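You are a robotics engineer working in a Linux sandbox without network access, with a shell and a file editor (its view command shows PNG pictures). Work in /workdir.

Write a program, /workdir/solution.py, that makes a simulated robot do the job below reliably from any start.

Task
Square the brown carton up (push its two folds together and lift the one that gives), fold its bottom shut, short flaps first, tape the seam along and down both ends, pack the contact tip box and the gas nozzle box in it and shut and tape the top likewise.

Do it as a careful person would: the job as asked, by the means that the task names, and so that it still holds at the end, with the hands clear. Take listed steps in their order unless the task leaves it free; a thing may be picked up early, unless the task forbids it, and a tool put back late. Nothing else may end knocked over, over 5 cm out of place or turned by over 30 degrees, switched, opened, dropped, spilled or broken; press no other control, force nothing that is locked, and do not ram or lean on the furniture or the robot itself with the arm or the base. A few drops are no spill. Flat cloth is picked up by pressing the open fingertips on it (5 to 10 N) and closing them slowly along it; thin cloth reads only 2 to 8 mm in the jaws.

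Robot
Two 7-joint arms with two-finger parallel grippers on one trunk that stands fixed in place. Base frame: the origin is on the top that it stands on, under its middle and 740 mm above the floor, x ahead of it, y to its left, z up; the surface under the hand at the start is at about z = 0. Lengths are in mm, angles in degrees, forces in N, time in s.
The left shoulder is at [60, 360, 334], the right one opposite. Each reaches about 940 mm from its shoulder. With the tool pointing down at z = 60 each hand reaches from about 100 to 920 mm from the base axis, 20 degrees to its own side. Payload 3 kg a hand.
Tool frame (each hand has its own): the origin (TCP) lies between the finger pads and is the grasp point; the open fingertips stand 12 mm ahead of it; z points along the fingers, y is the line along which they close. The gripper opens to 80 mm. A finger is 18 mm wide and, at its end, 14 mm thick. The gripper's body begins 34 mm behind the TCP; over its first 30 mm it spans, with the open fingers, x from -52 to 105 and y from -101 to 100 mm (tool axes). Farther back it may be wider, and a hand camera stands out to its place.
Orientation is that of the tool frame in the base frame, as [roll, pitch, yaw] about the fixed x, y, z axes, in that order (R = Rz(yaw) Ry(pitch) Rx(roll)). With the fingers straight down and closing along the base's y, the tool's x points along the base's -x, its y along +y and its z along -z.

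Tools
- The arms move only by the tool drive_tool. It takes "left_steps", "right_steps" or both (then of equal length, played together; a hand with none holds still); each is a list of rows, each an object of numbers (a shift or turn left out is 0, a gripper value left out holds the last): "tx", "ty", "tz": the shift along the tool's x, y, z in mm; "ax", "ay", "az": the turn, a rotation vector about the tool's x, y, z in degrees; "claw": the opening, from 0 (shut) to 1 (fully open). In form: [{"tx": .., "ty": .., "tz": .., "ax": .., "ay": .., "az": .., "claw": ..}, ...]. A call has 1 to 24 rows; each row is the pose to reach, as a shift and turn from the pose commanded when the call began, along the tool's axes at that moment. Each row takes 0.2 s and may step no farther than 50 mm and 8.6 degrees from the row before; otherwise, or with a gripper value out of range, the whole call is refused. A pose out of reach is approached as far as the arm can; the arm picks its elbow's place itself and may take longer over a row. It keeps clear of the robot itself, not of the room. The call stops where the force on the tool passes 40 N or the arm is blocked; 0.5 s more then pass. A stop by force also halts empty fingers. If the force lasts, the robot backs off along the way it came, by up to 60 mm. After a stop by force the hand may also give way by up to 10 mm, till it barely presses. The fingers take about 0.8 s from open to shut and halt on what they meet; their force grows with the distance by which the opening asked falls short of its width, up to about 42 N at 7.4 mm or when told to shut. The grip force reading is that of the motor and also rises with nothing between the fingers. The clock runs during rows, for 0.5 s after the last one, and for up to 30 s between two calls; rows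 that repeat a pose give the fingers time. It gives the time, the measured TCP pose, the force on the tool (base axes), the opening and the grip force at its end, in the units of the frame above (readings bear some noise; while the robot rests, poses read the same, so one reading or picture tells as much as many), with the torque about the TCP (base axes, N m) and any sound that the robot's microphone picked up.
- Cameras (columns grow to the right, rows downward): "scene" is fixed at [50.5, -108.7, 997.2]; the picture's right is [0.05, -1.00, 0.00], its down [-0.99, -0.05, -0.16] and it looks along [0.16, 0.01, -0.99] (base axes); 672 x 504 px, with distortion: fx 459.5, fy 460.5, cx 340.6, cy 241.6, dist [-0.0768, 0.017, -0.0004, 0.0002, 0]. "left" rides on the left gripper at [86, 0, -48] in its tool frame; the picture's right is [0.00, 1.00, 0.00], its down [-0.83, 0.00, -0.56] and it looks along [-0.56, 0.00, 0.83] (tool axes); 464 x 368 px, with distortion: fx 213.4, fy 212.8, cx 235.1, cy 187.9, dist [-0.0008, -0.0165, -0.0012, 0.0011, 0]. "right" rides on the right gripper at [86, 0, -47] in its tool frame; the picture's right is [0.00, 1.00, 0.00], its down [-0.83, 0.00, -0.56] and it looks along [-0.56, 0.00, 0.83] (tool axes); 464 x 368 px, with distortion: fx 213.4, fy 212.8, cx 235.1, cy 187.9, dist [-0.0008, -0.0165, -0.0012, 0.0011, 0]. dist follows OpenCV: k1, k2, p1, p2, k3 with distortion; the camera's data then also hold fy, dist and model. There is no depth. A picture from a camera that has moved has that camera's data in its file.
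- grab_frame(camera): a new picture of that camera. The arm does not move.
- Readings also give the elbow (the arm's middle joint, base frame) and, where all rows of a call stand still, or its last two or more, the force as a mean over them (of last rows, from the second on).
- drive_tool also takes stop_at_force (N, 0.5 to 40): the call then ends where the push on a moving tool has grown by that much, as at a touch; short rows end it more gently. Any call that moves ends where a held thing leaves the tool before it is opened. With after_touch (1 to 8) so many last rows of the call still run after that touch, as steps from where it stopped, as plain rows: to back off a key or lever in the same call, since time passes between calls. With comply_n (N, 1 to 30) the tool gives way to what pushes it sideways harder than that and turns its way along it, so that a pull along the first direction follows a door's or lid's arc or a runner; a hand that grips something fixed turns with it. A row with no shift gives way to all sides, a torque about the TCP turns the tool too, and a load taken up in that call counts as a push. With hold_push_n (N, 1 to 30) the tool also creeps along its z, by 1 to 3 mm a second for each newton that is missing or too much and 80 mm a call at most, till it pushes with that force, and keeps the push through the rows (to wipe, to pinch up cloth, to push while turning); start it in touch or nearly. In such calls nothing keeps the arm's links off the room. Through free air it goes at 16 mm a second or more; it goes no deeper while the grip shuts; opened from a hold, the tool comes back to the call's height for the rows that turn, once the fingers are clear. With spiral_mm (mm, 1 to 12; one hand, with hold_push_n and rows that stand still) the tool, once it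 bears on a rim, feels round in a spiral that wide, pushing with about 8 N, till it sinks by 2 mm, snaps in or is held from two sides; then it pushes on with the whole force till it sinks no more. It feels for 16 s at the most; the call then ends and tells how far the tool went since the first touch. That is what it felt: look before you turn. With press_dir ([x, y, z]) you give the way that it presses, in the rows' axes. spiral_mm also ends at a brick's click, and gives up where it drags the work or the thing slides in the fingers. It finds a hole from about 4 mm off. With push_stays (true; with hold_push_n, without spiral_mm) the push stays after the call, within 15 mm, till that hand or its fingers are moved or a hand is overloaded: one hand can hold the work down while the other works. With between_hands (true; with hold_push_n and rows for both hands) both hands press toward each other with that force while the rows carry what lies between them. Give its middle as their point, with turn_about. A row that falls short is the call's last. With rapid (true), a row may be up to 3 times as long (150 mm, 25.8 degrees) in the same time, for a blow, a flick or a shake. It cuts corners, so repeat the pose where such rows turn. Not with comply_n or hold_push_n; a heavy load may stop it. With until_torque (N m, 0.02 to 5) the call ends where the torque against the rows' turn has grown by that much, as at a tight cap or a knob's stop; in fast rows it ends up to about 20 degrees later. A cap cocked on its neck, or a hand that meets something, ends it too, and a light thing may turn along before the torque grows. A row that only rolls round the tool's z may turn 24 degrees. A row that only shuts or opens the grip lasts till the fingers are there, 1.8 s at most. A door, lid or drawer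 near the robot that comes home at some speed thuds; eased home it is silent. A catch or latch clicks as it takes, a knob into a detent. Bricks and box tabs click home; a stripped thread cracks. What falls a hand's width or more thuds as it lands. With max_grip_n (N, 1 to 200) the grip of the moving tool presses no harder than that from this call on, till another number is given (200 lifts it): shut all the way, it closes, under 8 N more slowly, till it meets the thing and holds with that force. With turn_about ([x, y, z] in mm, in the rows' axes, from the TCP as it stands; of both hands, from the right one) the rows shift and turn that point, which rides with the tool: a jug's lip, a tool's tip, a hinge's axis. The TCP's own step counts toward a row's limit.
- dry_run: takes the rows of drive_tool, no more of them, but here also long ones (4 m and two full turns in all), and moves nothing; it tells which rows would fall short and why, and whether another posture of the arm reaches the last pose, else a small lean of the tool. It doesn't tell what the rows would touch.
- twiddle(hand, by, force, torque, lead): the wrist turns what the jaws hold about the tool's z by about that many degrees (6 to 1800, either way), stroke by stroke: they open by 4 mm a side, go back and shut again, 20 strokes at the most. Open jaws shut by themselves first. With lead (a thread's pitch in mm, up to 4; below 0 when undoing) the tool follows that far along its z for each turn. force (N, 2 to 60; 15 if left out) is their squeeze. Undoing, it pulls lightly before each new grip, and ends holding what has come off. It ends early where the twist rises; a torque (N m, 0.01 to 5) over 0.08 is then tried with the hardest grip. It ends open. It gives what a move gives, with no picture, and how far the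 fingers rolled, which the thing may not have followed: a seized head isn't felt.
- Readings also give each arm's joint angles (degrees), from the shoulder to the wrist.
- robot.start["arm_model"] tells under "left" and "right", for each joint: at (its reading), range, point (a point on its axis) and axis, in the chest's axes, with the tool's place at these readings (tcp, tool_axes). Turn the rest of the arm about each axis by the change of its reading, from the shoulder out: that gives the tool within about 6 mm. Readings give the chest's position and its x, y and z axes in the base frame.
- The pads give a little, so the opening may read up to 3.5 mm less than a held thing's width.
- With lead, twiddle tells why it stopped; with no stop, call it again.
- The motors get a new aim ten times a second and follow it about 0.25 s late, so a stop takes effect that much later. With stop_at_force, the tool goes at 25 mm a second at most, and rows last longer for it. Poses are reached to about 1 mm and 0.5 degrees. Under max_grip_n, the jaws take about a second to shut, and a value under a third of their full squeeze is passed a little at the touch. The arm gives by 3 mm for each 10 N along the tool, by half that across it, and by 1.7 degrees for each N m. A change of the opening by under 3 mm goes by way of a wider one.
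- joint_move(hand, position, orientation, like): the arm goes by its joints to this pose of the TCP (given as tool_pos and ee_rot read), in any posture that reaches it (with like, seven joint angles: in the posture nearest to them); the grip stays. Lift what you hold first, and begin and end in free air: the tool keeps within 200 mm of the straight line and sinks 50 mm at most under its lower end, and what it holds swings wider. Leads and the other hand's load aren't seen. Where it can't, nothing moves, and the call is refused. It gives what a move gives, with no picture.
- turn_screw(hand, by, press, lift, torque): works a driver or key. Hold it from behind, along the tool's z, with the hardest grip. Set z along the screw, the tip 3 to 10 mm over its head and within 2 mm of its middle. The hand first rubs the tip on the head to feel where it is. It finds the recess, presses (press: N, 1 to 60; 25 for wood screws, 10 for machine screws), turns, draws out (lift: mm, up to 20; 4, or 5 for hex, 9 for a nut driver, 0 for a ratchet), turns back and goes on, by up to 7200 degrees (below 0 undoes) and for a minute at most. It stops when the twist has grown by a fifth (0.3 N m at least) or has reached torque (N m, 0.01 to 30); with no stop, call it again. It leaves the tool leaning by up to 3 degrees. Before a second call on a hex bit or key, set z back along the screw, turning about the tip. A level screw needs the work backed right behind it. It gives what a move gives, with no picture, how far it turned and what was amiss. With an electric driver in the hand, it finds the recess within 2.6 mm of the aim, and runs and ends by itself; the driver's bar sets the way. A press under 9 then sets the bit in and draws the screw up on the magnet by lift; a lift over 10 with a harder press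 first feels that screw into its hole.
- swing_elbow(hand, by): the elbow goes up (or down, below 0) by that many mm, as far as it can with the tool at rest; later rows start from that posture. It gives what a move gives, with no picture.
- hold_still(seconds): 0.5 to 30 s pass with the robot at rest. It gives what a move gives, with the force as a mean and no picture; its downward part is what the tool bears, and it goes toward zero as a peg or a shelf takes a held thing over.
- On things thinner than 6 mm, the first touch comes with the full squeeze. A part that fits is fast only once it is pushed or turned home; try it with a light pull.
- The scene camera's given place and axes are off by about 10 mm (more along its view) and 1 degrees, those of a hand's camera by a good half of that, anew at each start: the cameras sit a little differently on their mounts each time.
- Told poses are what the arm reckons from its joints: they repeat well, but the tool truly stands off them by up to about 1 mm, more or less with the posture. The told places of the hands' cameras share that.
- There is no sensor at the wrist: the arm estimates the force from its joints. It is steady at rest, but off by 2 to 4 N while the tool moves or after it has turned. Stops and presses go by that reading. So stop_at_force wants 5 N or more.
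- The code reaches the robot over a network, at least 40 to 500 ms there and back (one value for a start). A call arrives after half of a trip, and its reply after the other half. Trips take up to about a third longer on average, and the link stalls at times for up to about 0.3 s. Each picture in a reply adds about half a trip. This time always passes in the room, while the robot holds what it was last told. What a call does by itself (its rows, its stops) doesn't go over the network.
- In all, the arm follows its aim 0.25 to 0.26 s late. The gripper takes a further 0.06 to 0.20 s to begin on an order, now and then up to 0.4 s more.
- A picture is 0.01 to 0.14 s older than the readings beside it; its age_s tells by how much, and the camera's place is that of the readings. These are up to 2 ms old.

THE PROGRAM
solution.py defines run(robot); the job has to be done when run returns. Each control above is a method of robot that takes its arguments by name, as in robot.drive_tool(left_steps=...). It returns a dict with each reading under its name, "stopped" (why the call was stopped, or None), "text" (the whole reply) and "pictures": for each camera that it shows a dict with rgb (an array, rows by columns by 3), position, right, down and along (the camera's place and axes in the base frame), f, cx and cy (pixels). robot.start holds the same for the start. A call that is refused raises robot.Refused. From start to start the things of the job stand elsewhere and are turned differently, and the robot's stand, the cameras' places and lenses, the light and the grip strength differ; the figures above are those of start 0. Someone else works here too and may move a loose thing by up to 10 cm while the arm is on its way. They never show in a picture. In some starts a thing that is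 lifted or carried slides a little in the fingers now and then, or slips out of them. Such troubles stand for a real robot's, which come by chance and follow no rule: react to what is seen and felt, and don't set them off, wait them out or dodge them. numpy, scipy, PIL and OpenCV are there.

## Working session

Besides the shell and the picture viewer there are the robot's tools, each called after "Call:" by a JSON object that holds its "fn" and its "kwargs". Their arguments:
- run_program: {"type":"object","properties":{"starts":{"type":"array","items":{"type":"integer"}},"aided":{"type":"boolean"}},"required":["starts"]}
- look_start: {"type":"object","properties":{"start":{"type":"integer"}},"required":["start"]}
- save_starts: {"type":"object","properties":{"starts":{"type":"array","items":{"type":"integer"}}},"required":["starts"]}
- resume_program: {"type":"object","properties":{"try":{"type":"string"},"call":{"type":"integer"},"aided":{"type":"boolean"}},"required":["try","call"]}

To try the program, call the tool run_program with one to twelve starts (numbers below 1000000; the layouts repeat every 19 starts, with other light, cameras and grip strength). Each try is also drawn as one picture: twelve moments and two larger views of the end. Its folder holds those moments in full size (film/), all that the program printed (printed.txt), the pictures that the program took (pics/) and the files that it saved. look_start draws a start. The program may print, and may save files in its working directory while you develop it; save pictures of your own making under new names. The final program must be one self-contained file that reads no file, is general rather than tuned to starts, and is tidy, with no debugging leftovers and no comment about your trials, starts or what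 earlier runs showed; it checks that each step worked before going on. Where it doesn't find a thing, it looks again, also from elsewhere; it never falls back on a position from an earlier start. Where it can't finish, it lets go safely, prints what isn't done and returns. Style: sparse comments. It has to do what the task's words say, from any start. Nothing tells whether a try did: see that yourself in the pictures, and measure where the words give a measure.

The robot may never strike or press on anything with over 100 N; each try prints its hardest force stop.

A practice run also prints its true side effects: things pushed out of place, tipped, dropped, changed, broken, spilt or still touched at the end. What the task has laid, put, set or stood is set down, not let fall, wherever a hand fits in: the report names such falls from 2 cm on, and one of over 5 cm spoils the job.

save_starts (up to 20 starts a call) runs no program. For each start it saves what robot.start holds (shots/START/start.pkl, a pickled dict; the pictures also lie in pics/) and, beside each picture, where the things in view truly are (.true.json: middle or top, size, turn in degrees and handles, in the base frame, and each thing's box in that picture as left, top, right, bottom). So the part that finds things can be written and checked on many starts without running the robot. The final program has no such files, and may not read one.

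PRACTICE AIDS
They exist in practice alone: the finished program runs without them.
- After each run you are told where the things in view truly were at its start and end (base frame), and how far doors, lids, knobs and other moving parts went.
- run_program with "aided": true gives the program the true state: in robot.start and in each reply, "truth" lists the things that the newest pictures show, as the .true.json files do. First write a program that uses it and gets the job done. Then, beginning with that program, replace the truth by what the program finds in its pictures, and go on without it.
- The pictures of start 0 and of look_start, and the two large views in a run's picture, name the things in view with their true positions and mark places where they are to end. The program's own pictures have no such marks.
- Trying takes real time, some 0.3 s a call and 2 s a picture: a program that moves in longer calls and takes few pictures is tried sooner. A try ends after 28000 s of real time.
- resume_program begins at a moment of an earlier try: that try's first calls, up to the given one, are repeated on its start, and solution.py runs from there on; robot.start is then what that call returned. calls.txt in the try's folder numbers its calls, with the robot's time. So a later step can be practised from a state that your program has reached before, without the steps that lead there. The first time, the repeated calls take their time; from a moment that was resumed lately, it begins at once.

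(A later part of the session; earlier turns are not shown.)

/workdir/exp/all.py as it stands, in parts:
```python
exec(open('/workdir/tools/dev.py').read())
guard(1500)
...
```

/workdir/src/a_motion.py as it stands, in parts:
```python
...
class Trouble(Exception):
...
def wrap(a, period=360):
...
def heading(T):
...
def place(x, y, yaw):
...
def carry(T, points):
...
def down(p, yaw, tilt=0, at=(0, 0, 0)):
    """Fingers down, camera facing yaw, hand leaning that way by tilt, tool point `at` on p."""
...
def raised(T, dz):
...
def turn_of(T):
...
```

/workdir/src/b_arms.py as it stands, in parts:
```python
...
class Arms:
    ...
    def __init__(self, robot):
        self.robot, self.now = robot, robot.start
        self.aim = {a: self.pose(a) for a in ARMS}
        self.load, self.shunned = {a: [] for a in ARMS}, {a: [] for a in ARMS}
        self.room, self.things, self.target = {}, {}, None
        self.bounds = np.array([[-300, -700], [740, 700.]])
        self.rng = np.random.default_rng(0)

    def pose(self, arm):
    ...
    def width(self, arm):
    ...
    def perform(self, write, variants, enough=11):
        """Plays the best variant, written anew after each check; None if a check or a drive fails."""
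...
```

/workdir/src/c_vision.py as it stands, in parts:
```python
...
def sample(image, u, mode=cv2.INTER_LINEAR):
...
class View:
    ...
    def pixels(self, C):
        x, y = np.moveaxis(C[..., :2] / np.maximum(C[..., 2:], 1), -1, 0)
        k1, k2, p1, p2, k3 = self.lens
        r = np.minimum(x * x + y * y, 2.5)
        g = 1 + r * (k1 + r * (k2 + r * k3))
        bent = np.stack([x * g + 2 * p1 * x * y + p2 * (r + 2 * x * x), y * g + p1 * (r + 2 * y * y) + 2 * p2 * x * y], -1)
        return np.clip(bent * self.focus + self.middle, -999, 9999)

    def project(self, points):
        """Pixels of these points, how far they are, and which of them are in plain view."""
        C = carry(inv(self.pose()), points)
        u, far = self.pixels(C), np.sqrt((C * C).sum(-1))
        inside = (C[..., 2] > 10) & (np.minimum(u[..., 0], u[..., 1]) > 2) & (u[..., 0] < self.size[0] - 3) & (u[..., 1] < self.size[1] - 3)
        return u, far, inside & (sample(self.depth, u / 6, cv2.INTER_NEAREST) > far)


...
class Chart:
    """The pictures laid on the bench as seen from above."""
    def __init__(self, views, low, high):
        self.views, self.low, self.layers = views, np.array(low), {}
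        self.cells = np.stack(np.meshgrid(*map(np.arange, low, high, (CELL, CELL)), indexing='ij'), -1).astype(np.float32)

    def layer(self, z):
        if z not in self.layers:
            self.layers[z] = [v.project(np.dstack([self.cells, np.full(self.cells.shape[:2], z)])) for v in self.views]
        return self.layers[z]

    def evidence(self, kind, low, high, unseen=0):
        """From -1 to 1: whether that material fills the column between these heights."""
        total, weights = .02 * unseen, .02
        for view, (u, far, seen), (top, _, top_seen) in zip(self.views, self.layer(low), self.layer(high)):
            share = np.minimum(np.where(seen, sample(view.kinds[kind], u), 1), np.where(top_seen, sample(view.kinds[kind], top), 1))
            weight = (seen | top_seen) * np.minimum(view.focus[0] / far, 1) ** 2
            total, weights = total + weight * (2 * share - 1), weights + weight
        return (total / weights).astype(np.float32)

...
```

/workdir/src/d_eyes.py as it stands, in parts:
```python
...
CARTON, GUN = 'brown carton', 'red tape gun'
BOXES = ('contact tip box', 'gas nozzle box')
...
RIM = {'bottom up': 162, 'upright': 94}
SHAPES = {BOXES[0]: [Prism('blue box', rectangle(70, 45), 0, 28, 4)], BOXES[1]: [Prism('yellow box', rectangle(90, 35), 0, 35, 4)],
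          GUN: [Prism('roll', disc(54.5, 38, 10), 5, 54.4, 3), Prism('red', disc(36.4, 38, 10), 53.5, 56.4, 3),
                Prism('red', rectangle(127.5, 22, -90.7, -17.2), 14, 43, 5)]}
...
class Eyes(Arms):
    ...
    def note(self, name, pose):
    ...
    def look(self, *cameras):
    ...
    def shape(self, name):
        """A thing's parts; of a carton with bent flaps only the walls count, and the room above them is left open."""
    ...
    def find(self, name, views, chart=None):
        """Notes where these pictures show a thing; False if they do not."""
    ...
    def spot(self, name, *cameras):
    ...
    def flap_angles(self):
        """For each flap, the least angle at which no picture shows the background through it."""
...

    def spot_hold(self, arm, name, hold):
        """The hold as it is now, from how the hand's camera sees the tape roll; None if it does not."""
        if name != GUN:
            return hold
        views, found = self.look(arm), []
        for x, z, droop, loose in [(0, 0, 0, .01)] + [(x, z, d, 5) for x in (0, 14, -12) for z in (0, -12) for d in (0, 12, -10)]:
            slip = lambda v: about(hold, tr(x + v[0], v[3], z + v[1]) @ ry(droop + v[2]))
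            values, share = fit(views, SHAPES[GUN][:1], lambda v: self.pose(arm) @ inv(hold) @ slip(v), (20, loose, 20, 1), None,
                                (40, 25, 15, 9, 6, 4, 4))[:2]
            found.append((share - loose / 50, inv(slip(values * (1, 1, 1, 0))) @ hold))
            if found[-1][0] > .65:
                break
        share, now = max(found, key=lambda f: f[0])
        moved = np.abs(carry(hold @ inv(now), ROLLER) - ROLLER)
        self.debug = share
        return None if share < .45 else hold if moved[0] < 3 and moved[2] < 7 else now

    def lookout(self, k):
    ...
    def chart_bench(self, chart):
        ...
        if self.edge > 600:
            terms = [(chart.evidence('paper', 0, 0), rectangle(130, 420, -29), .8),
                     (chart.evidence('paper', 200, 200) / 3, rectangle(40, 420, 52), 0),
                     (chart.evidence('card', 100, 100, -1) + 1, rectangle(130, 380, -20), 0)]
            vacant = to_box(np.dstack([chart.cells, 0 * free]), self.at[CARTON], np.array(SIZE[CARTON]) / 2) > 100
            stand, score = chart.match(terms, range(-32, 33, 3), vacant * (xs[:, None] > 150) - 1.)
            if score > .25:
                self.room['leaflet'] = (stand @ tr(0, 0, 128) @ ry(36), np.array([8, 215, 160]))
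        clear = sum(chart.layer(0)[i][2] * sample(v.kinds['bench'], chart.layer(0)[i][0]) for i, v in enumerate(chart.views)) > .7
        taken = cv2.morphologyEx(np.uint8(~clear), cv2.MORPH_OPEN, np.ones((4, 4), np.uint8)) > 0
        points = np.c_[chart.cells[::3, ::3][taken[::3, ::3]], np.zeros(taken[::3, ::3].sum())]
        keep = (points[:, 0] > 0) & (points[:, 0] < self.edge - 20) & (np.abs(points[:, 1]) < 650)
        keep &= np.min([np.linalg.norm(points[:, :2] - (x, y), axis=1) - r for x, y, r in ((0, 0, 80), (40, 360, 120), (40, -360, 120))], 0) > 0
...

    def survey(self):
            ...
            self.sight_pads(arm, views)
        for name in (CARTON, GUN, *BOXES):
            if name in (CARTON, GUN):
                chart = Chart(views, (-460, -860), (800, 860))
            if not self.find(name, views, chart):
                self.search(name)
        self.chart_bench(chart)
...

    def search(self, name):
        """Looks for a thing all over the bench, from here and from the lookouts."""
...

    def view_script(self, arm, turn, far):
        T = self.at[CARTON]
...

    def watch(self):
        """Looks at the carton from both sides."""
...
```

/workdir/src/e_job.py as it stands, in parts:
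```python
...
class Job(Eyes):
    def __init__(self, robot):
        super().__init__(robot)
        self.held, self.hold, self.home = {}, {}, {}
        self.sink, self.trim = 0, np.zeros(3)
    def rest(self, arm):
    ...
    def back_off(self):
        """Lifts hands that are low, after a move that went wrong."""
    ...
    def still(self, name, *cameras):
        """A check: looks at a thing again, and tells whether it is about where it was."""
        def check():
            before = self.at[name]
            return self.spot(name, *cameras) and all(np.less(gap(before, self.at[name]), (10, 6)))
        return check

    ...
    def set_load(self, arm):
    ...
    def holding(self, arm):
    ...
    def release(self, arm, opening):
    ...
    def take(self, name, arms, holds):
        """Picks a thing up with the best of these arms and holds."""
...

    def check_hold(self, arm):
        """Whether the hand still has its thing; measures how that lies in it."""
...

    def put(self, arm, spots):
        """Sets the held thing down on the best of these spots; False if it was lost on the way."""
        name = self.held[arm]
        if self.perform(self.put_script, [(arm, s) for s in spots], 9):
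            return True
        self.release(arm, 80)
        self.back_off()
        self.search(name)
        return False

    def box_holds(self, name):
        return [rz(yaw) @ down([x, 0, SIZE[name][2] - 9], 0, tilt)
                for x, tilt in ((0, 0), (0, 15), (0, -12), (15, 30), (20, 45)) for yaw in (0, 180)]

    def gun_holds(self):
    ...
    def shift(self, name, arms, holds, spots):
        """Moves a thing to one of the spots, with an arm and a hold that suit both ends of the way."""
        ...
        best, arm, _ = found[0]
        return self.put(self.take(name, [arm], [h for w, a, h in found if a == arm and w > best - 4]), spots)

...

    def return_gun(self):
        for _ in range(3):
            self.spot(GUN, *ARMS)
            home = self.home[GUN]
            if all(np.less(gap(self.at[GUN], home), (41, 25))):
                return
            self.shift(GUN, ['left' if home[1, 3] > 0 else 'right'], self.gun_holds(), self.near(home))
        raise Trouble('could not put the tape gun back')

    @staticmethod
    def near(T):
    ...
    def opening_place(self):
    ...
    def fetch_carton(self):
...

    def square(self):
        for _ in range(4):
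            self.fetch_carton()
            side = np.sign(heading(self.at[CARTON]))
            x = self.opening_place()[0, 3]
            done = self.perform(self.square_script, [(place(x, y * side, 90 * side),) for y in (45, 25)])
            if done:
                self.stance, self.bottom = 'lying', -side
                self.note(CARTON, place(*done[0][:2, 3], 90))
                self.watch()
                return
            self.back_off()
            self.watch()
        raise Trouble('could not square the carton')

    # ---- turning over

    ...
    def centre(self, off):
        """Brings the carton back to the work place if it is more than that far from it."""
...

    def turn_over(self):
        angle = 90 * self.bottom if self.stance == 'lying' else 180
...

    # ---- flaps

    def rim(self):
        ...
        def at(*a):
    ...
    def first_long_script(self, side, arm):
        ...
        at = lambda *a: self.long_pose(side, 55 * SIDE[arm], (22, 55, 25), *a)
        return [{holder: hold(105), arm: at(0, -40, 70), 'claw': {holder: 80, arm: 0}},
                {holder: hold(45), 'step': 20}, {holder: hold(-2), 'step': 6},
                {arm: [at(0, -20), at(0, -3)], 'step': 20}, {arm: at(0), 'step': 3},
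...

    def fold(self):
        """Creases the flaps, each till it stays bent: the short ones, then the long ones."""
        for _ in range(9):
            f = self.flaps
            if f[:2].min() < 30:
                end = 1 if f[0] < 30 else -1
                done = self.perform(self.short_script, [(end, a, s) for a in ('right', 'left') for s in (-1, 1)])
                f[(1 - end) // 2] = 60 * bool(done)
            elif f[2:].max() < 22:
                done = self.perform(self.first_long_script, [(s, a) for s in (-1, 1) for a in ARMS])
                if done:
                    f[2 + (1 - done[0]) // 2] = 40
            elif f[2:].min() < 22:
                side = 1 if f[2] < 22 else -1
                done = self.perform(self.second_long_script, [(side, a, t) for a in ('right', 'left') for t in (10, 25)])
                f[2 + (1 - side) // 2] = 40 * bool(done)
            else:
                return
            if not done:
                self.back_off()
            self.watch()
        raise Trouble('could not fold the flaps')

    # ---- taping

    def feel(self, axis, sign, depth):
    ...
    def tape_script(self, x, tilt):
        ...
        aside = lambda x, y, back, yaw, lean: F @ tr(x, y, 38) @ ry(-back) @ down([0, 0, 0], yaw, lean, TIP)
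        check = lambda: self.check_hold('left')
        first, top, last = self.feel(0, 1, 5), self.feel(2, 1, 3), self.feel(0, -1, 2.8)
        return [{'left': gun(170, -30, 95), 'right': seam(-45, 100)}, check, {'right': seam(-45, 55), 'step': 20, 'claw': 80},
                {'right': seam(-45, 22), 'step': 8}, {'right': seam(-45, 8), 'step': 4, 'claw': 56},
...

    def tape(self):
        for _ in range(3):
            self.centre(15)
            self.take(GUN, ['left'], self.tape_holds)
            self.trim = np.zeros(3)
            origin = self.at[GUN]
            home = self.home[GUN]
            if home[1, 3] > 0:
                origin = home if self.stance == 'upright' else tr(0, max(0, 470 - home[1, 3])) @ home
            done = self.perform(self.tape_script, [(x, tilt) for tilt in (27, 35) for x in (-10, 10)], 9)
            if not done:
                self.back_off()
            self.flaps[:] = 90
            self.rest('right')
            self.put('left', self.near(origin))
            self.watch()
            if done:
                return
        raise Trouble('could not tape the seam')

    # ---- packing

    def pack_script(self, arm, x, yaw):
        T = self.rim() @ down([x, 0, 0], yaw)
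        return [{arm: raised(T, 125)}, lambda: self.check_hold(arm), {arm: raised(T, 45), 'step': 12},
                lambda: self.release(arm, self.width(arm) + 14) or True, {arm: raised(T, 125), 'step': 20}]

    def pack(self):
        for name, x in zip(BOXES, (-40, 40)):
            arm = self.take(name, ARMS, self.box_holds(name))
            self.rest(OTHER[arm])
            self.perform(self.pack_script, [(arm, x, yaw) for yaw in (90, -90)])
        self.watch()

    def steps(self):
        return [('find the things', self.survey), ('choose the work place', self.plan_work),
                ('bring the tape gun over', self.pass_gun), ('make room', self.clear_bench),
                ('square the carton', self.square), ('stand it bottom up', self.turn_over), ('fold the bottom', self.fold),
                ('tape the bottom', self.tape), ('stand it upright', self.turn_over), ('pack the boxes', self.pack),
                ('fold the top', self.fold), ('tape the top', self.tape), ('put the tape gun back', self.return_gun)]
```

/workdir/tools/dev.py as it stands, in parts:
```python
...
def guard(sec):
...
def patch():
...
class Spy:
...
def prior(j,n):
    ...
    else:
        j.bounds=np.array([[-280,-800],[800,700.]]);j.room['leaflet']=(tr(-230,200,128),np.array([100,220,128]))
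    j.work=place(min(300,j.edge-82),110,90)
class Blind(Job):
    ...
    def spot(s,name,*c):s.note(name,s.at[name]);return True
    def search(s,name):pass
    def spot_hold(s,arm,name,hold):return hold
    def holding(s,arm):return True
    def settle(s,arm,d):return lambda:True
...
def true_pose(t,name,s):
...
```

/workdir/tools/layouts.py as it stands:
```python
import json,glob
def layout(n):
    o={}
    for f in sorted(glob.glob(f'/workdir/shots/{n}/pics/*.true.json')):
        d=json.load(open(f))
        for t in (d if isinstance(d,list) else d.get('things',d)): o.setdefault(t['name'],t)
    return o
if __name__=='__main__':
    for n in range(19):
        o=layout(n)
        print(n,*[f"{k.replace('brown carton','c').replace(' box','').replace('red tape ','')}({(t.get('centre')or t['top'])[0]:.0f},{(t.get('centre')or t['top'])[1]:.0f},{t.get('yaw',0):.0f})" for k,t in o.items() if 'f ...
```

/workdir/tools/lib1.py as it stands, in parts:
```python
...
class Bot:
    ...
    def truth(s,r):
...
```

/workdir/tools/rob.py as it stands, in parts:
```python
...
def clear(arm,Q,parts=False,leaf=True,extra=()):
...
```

View /workdir/v/a.png

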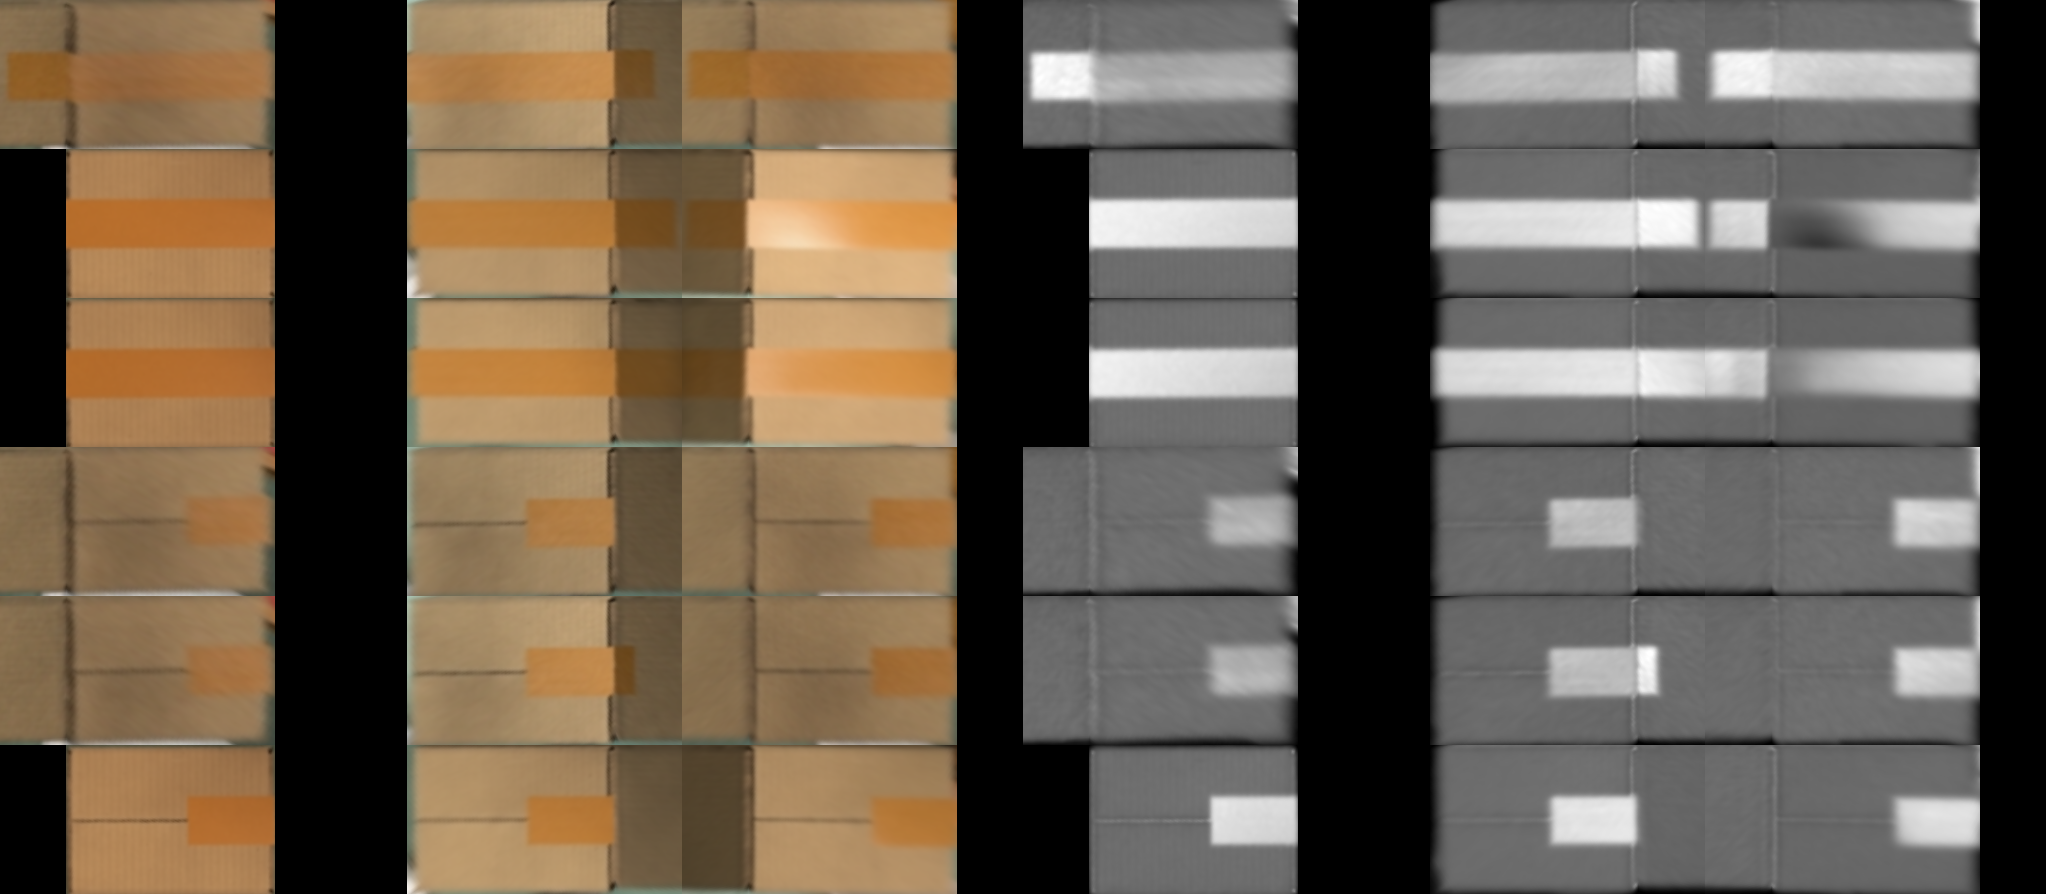

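```bash
cd /workdir; python3 - <<'E'
p='src/d_eyes.py';s=open(p).read()
s=s.replace('''    def spot_hold(self''','''    def tape_runs(self):
        """How far the tape runs unbroken from the middle of the seam toward and down each end."""
        s, y = np.meshgrid(np.arange(-170, 171, 2.), (-52, -9, 9, 52))
        wall = np.abs(s) > 104
        points, normals = np.dstack([s.clip(-104, 104), y, 3 + wall * (104 - np.abs(s))]), np.dstack([np.sign(s) * wall, 0 * s, ~wall])
        F, taped = self.at[CARTON] @ tr(0, 0, RIM[self.stance]), np.abs(np.abs(s[1:3]) - 104) < 7
        for view in self.views:
            u, far, seen = view.project(carry(F, points))
            seen &= ((carry(inv(F), view.pose()[:3, 3]) - points) * normals).sum(2) > .15 * far
            warmth = sample(view.kinds['warmth'], u)
            if seen[::3].any():
                taped |= seen[1:3] & (warmth[1:3] > np.median(warmth[::3][seen[::3]]) + 9)
        taped = taped.all(0)
        return np.array([2 * np.cumprod(taped[85::way]).sum() - 104 for way in (1, -1)])

    def in_carton(self, name, views):
        """Whether these pictures show a box's colour on the carton's floor."""
        floor = np.stack(np.meshgrid(np.arange(-90, 91, 3.), np.arange(-60, 61, 3.), 25), -1).reshape(41, -1, 3)
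        count = 0
        for view in views:
            u, _, seen = view.project(carry(self.at[CARTON], floor))
            count = max(count, (seen & (sample(view.kinds[SHAPES[name][0].kind[:-4]], u) > .6)).sum())
        self.debug = count
        return count > 12

    def spot_hold(self''',1)
open(p,'w').write(s)

p='src/b_arms.py';s=open(p).read()
s=s.replace("np.array([[-300, -700], [740, 700.]])","np.array([[-280, -690], [740, 690.]])")
open(p,'w').write(s)

p='src/e_job.py';s=open(p).read()
def sub(a,b,new):
    global s
    i=s.index(a);j=s.index(b,i) if b else len(s);s=s[:i]+new+s[j:]
s=s.replace("self.held, self.hold, self.home = {}, {}, {}","self.held, self.hold, self.home, self.packed = {}, {}, {}, set()")
sub("            return self.spot(name, *cameras) and all(","        return check",'''            seen = self.spot(name, *cameras)
            same = all(np.less(gap(before, self.at[name]), (12, 6)))
            if same and name == CARTON:
                self.note(name, before)
            return same and (seen or name == CARTON)
''')
sub("    def check_hold(self","    def put(self",'''    def check_hold(self, arm, most=(99, 99)):
        """Whether the hand still has its thing, and that has slipped no more than so much; notes how it lies."""
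        if not self.holding(arm):
            return False
        before, now = self.hold[arm], self.spot_hold(arm, self.held[arm], self.hold[arm])
        if now is not None:
            self.hold[arm] = now
            self.set_load(arm)
        return all(np.less(gap(before, self.hold[arm]), most))

''')
sub("    def put(self","    def box_holds",'''    def put(self, arm, spots):
        """Sets the held thing down on the best of these spots, or finds it again if it was lost on the way."""
        name = self.held[arm]
        for _ in range(3):
            if self.check_hold(arm) and self.perform(self.put_script, [(arm, s) for s in spots], 9) or arm not in self.held:
                return
            if not self.holding(arm):
                break
        self.release(arm, 80)
        self.back_off()
        self.search(name)

''')
s=s.replace("        return self.put(self.take(name, [arm]","        self.put(self.take(name, [arm]")
sub("    def return_gun(self","    @staticmethod",'''    def return_gun(self):
        home = self.home[GUN]
        for _ in range(4):
            self.spot(GUN, *CAMERAS)
            if all(np.less(gap(self.at[GUN], home), (41, 25))):
                return
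            self.shift(GUN, ['left' if home[1, 3] > 0 else 'right'], self.gun_holds(), self.near(home))
        raise Trouble('could not put the tape gun back')

''')
sub("    def square(self","    # ---- turning",'''    def square(self):
        for _ in range(4):
            if self.stance != 'flat':
                return
            self.fetch_carton()
            flat, side = self.at[CARTON], np.sign(heading(self.at[CARTON]))
            done = self.perform(self.square_script, [(place(self.opening_place()[0, 3], y * side, 90 * side),) for y in (45, 25)])
            if done:
                self.bottom = -side
                self.watch(('lying', place(*done[0][:2, 3], 90)), ('flat', flat))
            else:
                self.back_off()
                self.watch()
        raise Trouble('could not square the carton')

''')
sub("    def turn_over(self","    # ---- flaps",'''    def turn_over(self, stance):
        angle = 90 * self.bottom if self.stance == 'lying' else 180
        grip, rolls = {-90: (40, (-30, -20)), 90: (35, (-135, -125)), 180: (-13, (-165, -180))}[angle]
        variants = [(angle, grip, roll, lean) for roll in rolls for lean in (15, 25)]
        for _ in range(4):
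            if self.stance == stance:
                return
            if angle == 180:
                self.centre(15)
            if self.perform(self.roll_script, variants):
                self.watch((stance, self.work), (self.stance, self.at[CARTON]))
            else:
                self.watch()
        raise Trouble('could not turn the carton over')

''')
s=s.replace("""'claw': {holder: 80, arm: 0}},
""","""'claw': {holder: 80, arm: 0}}, self.still(CARTON, 'scene'),
""")
sub("    def fold(self","    # ---- taping",'''    def fold(self):
        """Creases the flaps, each till it stays bent: the short ones, then the long ones."""
        tries = np.zeros(4)
        for _ in range(12):
            f = self.flaps
            if f.min() > 0:
                return
            k = f.argmin()
            if k < 2:
                done = self.perform(self.short_script, [(1 - 2 * k, a, s) for a in ('right', 'left') for s in (-1, 1)])
            elif f[2:].max() == 0:
                done = self.perform(self.first_long_script, [(s, a) for s in (-1, 1) for a in ARMS])
                k += bool(done) and done[0] < 0
            else:
                done = self.perform(self.second_long_script, [(5 - 2 * k, a, t) for a in ('right', 'left') for t in (10, 25)])
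            if done:
                f[k], tries[k] = 60 if k < 2 else 40, tries[k] + 1
            else:
                self.back_off()
            self.watch()
            if tries[k] < 3 and self.flap_angles()[k] < 15:
                f[k] = 0
        raise Trouble('could not fold the flaps')

''')
s=s.replace("""        check = lambda: self.check_hold('left')
""","""        check = lambda: self.check_hold('left', (25, 14))
""").replace("""'right': seam(-45, 100)}, check, {""","""'right': seam(-45, 100)}, lambda: self.check_hold('left', (14, 8)),
                self.still(CARTON, 'scene'), {""")
sub("    def tape(self","    # ---- packing",'''    def tape(self):
        for _ in range(5):
            self.centre(15)
            self.take(GUN, ['left'], self.tape_holds)
            origin, home, self.trim = self.at[GUN], self.home[GUN], np.zeros(3)
            if home[1, 3] > 0:
                origin = home if self.stance == 'upright' else tr(0, max(0, 470 - home[1, 3])) @ home
            if self.perform(self.tape_script, [(x, tilt) for tilt in (27, 35) for x in (-10, 10)], 9):
                self.flaps[:] = 90
            else:
                self.back_off()
            self.rest('right')
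            self.put('left', self.near(origin))
            self.watch()
            if self.tape_runs().min() > 28:
                return
        raise Trouble('could not tape the seam')

''')
sub("    def pack_script(self",None,'''    def pack_script(self, arm, x, yaw):
        T = self.rim() @ down([x, 0, 0], yaw)
        return [{arm: raised(T, 125)}, lambda: self.check_hold(arm), self.still(CARTON, 'scene'), {arm: raised(T, 45), 'step': 12},
                lambda: self.release(arm, self.width(arm) + 14) or True, {arm: raised(T, 125), 'step': 20}]

    def pack(self):
        for name, x in zip(BOXES * 4, (-40, 40) * 4):
            if name in self.packed:
                continue
            arm = self.take(name, ARMS, self.box_holds(name))
            self.rest(OTHER[arm])
            for _ in range(3):
                if arm in self.held and self.holding(arm):
                    self.perform(self.pack_script, [(arm, x, yaw) for yaw in (90, -90)])
            if arm in self.held and self.holding(arm):
                raise Trouble(f'could not bring the {name} to the carton')
            self.release(arm, 80)
            if self.in_carton(name, self.look(arm, 'scene')) or not self.search(name, False):
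                self.packed.add(name)
        self.watch()
        if len(self.packed) < len(BOXES):
            raise Trouble('could not pack the boxes')

    # ---- the whole job

    def steps(self):
        return [('find the things', self.survey), ('choose the work place', self.plan_work),
                ('bring the tape gun over', self.pass_gun), ('make room', self.clear_bench), ('square the carton', self.square),
                ('stand it bottom up', lambda: self.turn_over('bottom up')), ('fold the bottom', self.fold), ('tape the bottom', self.tape),
                ('stand it upright', lambda: self.turn_over('upright')), ('pack the boxes', self.pack),
                ('fold the top', self.fold), ('tape the top', self.tape), ('put the tape gun back', self.return_gun)]

    def withdraw(self):
        """Sets down what the hands hold, where it was taken from, and takes them clear."""
        self.back_off()
        for arm, name in list(self.held.items()):
            self.put(arm, self.near(self.at[name]))
        for arm in ARMS:
            self.rest(arm)

    def attempt(self, *actions):
        """What went wrong in these actions, or None."""
        try:
            for action in actions:
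                action()
        except (Trouble, self.robot.Refused) as trouble:
            return trouble

    def do_all(self):
        steps = self.steps()
        for k, (_, step) in enumerate(steps):
            trouble = self.attempt(step) and self.attempt(self.withdraw, *[self.watch] * (CARTON in self.at), step)
            if trouble:
                print(f'Stopped: {trouble}. Not done: ' + ', '.join(name for name, _ in steps[k:]) + '.')
                if GUN in self.home and GUN not in self.held.values():
                    self.attempt(self.return_gun)
                break
        else:
            print('The carton is squared, packed, and taped at the bottom and the top.')
        self.attempt(self.withdraw)


def run(robot):
    Job(robot).do_all()
''')
open(p,'w').write(s)

p='src/d_eyes.py';s=open(p).read()
sub("    def search(self","    def view_script",'''    def search(self, name, needed=True):
        """Looks for a thing all over the bench, from here and from the lookouts."""
        for k in (None, 2, 0, 1):
            views = self.look(*CAMERAS) if k is None else self.lookout(k)
            if self.find(name, views, Chart(views, (-200, -760), (self.edge + 40, 760))):
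                return True
        if needed:
            raise Trouble(f'cannot see the {name}')

''')
sub("    def watch(self",None,'''    def suppose(self, stance, pose):
        if stance != self.stance:
            self.stance, self.flaps = stance, np.full(4, 90. * (stance == 'bottom up' and self.stance == 'upright'))
        self.note(CARTON, pose)

    def watch(self, *guesses):
        """Looks at the carton from both sides; of several guesses at its stance and pose, keeps the first that fits."""
        guesses = guesses or [(self.stance, self.at[CARTON])]
        self.suppose(*guesses[0])
        for arm in sorted(ARMS, key=lambda a: np.linalg.norm(self.aim[a][:2, 3] - self.at[CARTON][:2, 3])):
            self.perform(self.view_script, [(arm, turn, far) for turn, far in ((60, 220), (45, 220), (75, 200), (45, 280))], 6)
        views = self.look(*CAMERAS)
        for guess in guesses:
            self.suppose(*guess)
            if self.find(CARTON, views):
                return
        self.suppose(*guesses[0])
        self.search(CARTON)
''')
s=s.replace("""            self.layers[z] = [v.project""","""            self.layers[z] = [v.project""")
open(p,'w').write(s)
E
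sed -i 's/print(n,. | .\.join(o).*$/print(n," | ".join(o),"%.1fs"%(time.time()-t0),__import__("resource").getrusage(0).ru_maxrss\/\/1000,"MB",e.edge,e.bounds.ravel(),list(e.room));continue/' exp/sv.py; python3 exp/sv.py 19,20 2>&1 | head -5
```

```text
19 bro 0.84 0.88   1.0   0.1   0.2 | red 0.56 0.77  -0.5  -0.5   0.9 | con 0.56 0.90  -0.8   1.3  -0.4 | gas 0.56 0.96  -1.5   0.2   0.2 4.3s 516 MB 740.0 [-350. -728.  740.  856.] ['wall fittings -728.0', 'leaflet']
20 bro 0.74 0.94  -1.7   0.8   0.5 | red 0.59 0.88 [181. 512.]176 | con 0.79 0.94   0.0   0.2   0.1 | gas 0.60 0.86  -1.0  -0.8  -0.2 3.4s 516 MB 360.0 [-280. -860.  800.  724.] ['wall fittings 724.0', 'back of the bench']
Traceback (most recent call last):
  File "/workdir/exp/sv.py", line 20, in <module>
    mont(ims,'v/a.png',4,1)
```

```bash
cd /workdir; df -h /workdir | tail -1; free -m | head -2; du -sh runs; python3 - <<'E'
p='src/c_vision.py';s=open(p).read()
s=s.replace("""        if z not in self.layers:
            self.layers[z] = [v.project(np.dstack([self.cells, np.full(self.cells.shape[:2], z)])) for v in self.views]
        return self.layers[z]
""","""        return np.dstack([self.cells, np.full(self.cells.shape[:2], z, np.float32)])
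""").replace("self.views, self.low, self.layers = views, np.array(low), {}","self.views = views")
s=s.replace("""        for view, (u, far, seen), (top, _, top_seen) in zip(self.views, self.layer(low), self.layer(high)):
""","""        for view in self.views:
            u, far, seen = view.project(self.layer(low))
            top, _, top_seen = (u, far, seen) if high == low else view.project(self.layer(high))
""")
s=s.replace("""        C = carry(inv(self.pose()), points)
        u, far = self.pixels(C), np.sqrt((C * C).sum(-1))""","""        back = inv(self.pose()).astype(points.dtype)
        C = points @ back[:3, :3].T + back[:3, 3]
        u, far = self.pixels(C), np.sqrt(np.einsum('...i,...i', C, C))""")
s=s.replace("""        k1, k2, p1, p2, k3 = self.lens
""","""        (k1, k2, p1, p2, k3), (fx, fy), (cx, cy) = self.lens.tolist(), self.focus.tolist(), self.middle.tolist()
""").replace("""        bent = np.stack([x * g + 2 * p1 * x * y + p2 * (r + 2 * x * x), y * g + p1 * (r + 2 * y * y) + 2 * p2 * x * y], -1)
        return np.clip(bent * self.focus + self.middle, -999, 9999)""","""        return np.stack([cx + fx * (x * g + 2 * p1 * x * y + p2 * (r + 2 * x * x)),
                         cy + fy * (y * g + 2 * p2 * x * y + p1 * (r + 2 * y * y))], -1).clip(-999, 9999)""")
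open(p,'w').write(s)
p='src/d_eyes.py';s=open(p).read()
s=s.replace("""        clear = sum(chart.layer(0)[i][2] * sample(v.kinds['bench'], chart.layer(0)[i][0]) for i, v in enumerate(chart.views)) > .7
""","""        clear = sum(seen * sample(v.kinds['bench'], u) for v in chart.views for u, _, seen in [v.project(chart.layer(0))]) > .7
""")
s=s.replace("""        for name in (CARTON, GUN, *BOXES):
            if name in (CARTON, GUN):
                chart = Chart(views, (-460, -860), (800, 860))
""","""        chart = Chart(views, (-460, -860), (800, 860))
        for name in (CARTON, GUN, *BOXES):
""")
s=s.replace("def tape_runs(self):","def tape_runs(self, stance):").replace("F, taped = self.at[CARTON] @ tr(0, 0, RIM[self.stance]),","F, taped = self.at[CARTON] @ tr(0, 0, RIM[stance]),")
open(p,'w').write(s)
p='src/e_job.py';s=open(p).read()
s=s.replace("self.tape_runs().min()","self.tape_runs(self.stance).min()")
s=s.replace("""                self.watch((stance, self.work), (self.stance, self.at[CARTON]))
""","""                self.watch((stance, self.work), (self.stance, self.at[CARTON]))
                if angle == 180 and self.tape_runs('bottom up').min() > 0:
                    self.suppose('bottom up', self.at[CARTON])
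""")
s=s.replace("""            if self.in_carton(name, self.look(arm, 'scene')) or not self.search(name, False):
                self.packed.add(name)
""","""            if self.in_carton(name, self.look(arm, 'scene')) or not self.search(name, False) or gap(self.at[name], self.at[CARTON])[0] < 95:
                self.packed.add(name)
                self.things.pop(name, None)
""")
open(p,'w').write(s)

p='tools/dev.py';s=open(p).read()
s=s.replace("""    def search(s,name):pass
    def spot_hold(s,arm,name,hold):return hold
""","""    def search(s,name,*a):pass
    def look(s,*c):return []
    def find(s,name,*c):s.note(name,s.at[name]);return True
    def flap_angles(s):return np.full(4,50)
    def tape_runs(s,st):return np.array([40,40])*(1 if st==s.stance else -1)
    def in_carton(s,*a):return True
    def spot_hold(s,arm,name,hold):return hold
""")
s=s.replace("j.room['leaflet']=(tr(-230,200,128),np.array([100,220,128]))","j.room['back']=(tr(-305,0,130),np.array([200,900,130]))")
s+='''
class Watched(Job):
    """own eyes; logs how they differ from the truth, keeps the pictures"""
    count=0;truth={}
    def look(s,*cams):
        r0=s.robot;pics,t={},{}
        class R:
            def grab_frame(_,camera):
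                r=r0.grab_frame(camera=camera);pics[camera]=r['pictures'][camera];t.update({x['name']:x for x in r.get('truth',[])});return r
        s.robot=R()
        try:v=Job.look(s,*cams)
        finally:s.robot=r0
        s.count+=1;s.truth=t if s.at else {**s.truth,**t}
        pickle.dump(dict(what=sys._getframe(1).f_code.co_name,pics=pics,truth=t,now={k:v for k,v in s.now.items() if k not in('pictures','truth')},at=dict(s.at),stance=s.stance,flaps=s.flaps.copy(),bottom=s.bottom,hold=dict(s.hold),held=dict(s.held),mounts=s.mounts.copy(),knowledge=s.knowledge),open(f'look{s.count:03d}.pkl','wb'))
        return v
    def find(s,name,views,*a):
        ok=Job.find(s,name,views,*a);f=s.flaps.copy();p=true_pose(s.truth,name,s);s.tf=s.flaps.round();s.flaps=f;T=s.at.get(name)
        print(f'   see#{s.count}',name[:7],s.stance if name==CARTON else'',''.join(v.camera[0] for v in views),'%.2f %.2f'%s.debug,f'{T[:2,3]} {heading(T):.1f}' if ok else'LOST','' if p is None or T is None else f'err {T[:2,3]-p[:2,3]} {wrap(heading(T)-heading(p),180):.1f}',
              *([s.tf,'skew %.0f'%s.skew]+[f"{v['now']:.0f}" for k,v in s.truth.items() if 'right wall' in k] if name==CARTON else[]))
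        return ok
    def survey(s):Job.survey(s);print('   edge',s.edge,s.bounds.ravel(),{k:v[0][:2,3].round() for k,v in s.room.items()},s.mounts.ravel())
    def flap_angles(s):a=Job.flap_angles(s);print('   flaps',a);return a
    def tape_runs(s,st):a=Job.tape_runs(s,st);print('   TAPE',st,a);return a
    def in_carton(s,*a):r=Job.in_carton(s,*a);print('   in carton',s.debug);return r
    def feel(s,*a):
        c=Job.feel(s,*a)
        def check():r=c();print('   trim',s.trim);return r
        return check
    def spot_hold(s,arm,name,hold):
        H=Job.spot_hold(s,arm,name,hold)
        if name==GUN:
            d=s.truth.get(name);o=''
            if d:
                c,h=carry(hold@inv(s.pose(arm)),[d['centre'],d['handles'][0]]);v=c-h;o=f'true {c-[0,0,29]} {-np.degrees(np.arctan2(v[2],v[0])):.0f}'
            D=None if H is None else hold@inv(H)
            print(f'   hold#{s.count} {s.debug:.2f}','LOST' if H is None else f'{carry(D,(0,0,29))-(0,0,29)} {turn_of(D)[1]:.0f}',o)
        return H
    def steps(s):
        def wrap_(name,step):
            def go():print('=====',name,'%.0f'%s.now['time'],time.strftime('%X'),flush=True);step()
            return name,go
        return [wrap_(*x) for x in Job.steps(s)[:s.last]]
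    def attempt(s,*a):
        t=Job.attempt(s,*a)
        if t:
            import traceback;print('TROUBLE',t,[f'{f.name}' for f in traceback.extract_tb(t.__traceback__)][1:]);print('TROUBLE',t,file=sys.__stdout__)
        return t
def watched(robot,last=99,limit=3600):
    sys.stdout=open('log.txt','w',buffering=1);guard(limit);patch();j=Watched(Spy(robot));j.last=last
    try:j.do_all()
    except Exception as e:
        import traceback;traceback.print_exc(file=sys.stdout);print('CRASH',repr(e),file=sys.__stdout__)
    print('cpu %.0f MB %d'%(time.process_time(),__import__('resource').getrusage(0).ru_maxrss//1000))
'''
open(p,'w').write(s)
E
python3 exp/sv.py 19,20 2>&1 | head -2; timeout 500 python3 exp/all.py 7,0
```

```text
/dev/vda        252G  3.1G   79G   4% /
               total        used        free      shared  buff/cache   available
Mem:            3984         365        3177          13         669        3619
1.3G	runs
19 bro 0.84 0.88   1.0   0.1   0.2 | red 0.56 0.77  -0.5  -0.5   0.9 | con 0.56 0.90  -0.8   1.3  -0.4 | gas 0.56 0.96  -1.5   0.2   0.2 5.7s 247 MB 740.0 [-350. -728.  740.  856.] ['wall fittings -728.0', 'leaflet']
20 bro 0.74 0.94  -1.7   0.8   0.5 | red 0.59 0.88 [181. 512.]176 | con 0.79 0.94   0.0   0.2   0.1 | gas 0.60 0.86  -1.0  -0.8  -0.2 4.0s 250 MB 360.0 [-280. -860.  800.  724.] ['wall fittings 724.0', 'back of the bench']
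7 | | | pickl:9 putl:10 ["right row 4/8 c0 leeway 1 [(41, 'stump', 0), (80, 'gas nozzle box', 17)]"] pickr:1 putr:13 | dragr:13 squarelr:6 | rolllr:12 | shortl:11 shortr:14 first_longlr:15 second_longr:13 | pickl:8 tapelr:15 putl:10 | rolllr:11 | pickl:13 packl:13 pickr:13 packr:14 | shortr:10 shortr:14 first_longlr:15 second_longr:13 | pickl:10 tapelr:14 putl:10 | | sim 719 cpu 23 300.0
0 | | pickr:4 putr:9 | pickl:13 putl:13 pickr:13 putr:13 | dragl:12 squarelr:6 | rolllr:9 | shortl:7 shortr:14 first_longlr:14 second_longr:13 | pickl:9 tapelr:5 putl:11 | rolllr:6 | pickr:14 packr:14 pickl:14 packl:7 | shortr:4 shortr:14 first_longlr:12 second_longr:13 | pickl:11 tapelr:7 putl:11 | pickr:13 putr:2 | sim 812 cpu 36 265.0
```

```bash
cd /workdir; cat > solution.py <<'E'
def run(robot):
    g={'__name__':'x'};exec(open('/workdir/tools/dev.py').read(),g)
    g['watched'](robot,99,3300)
E
```

```text
(no output)
```

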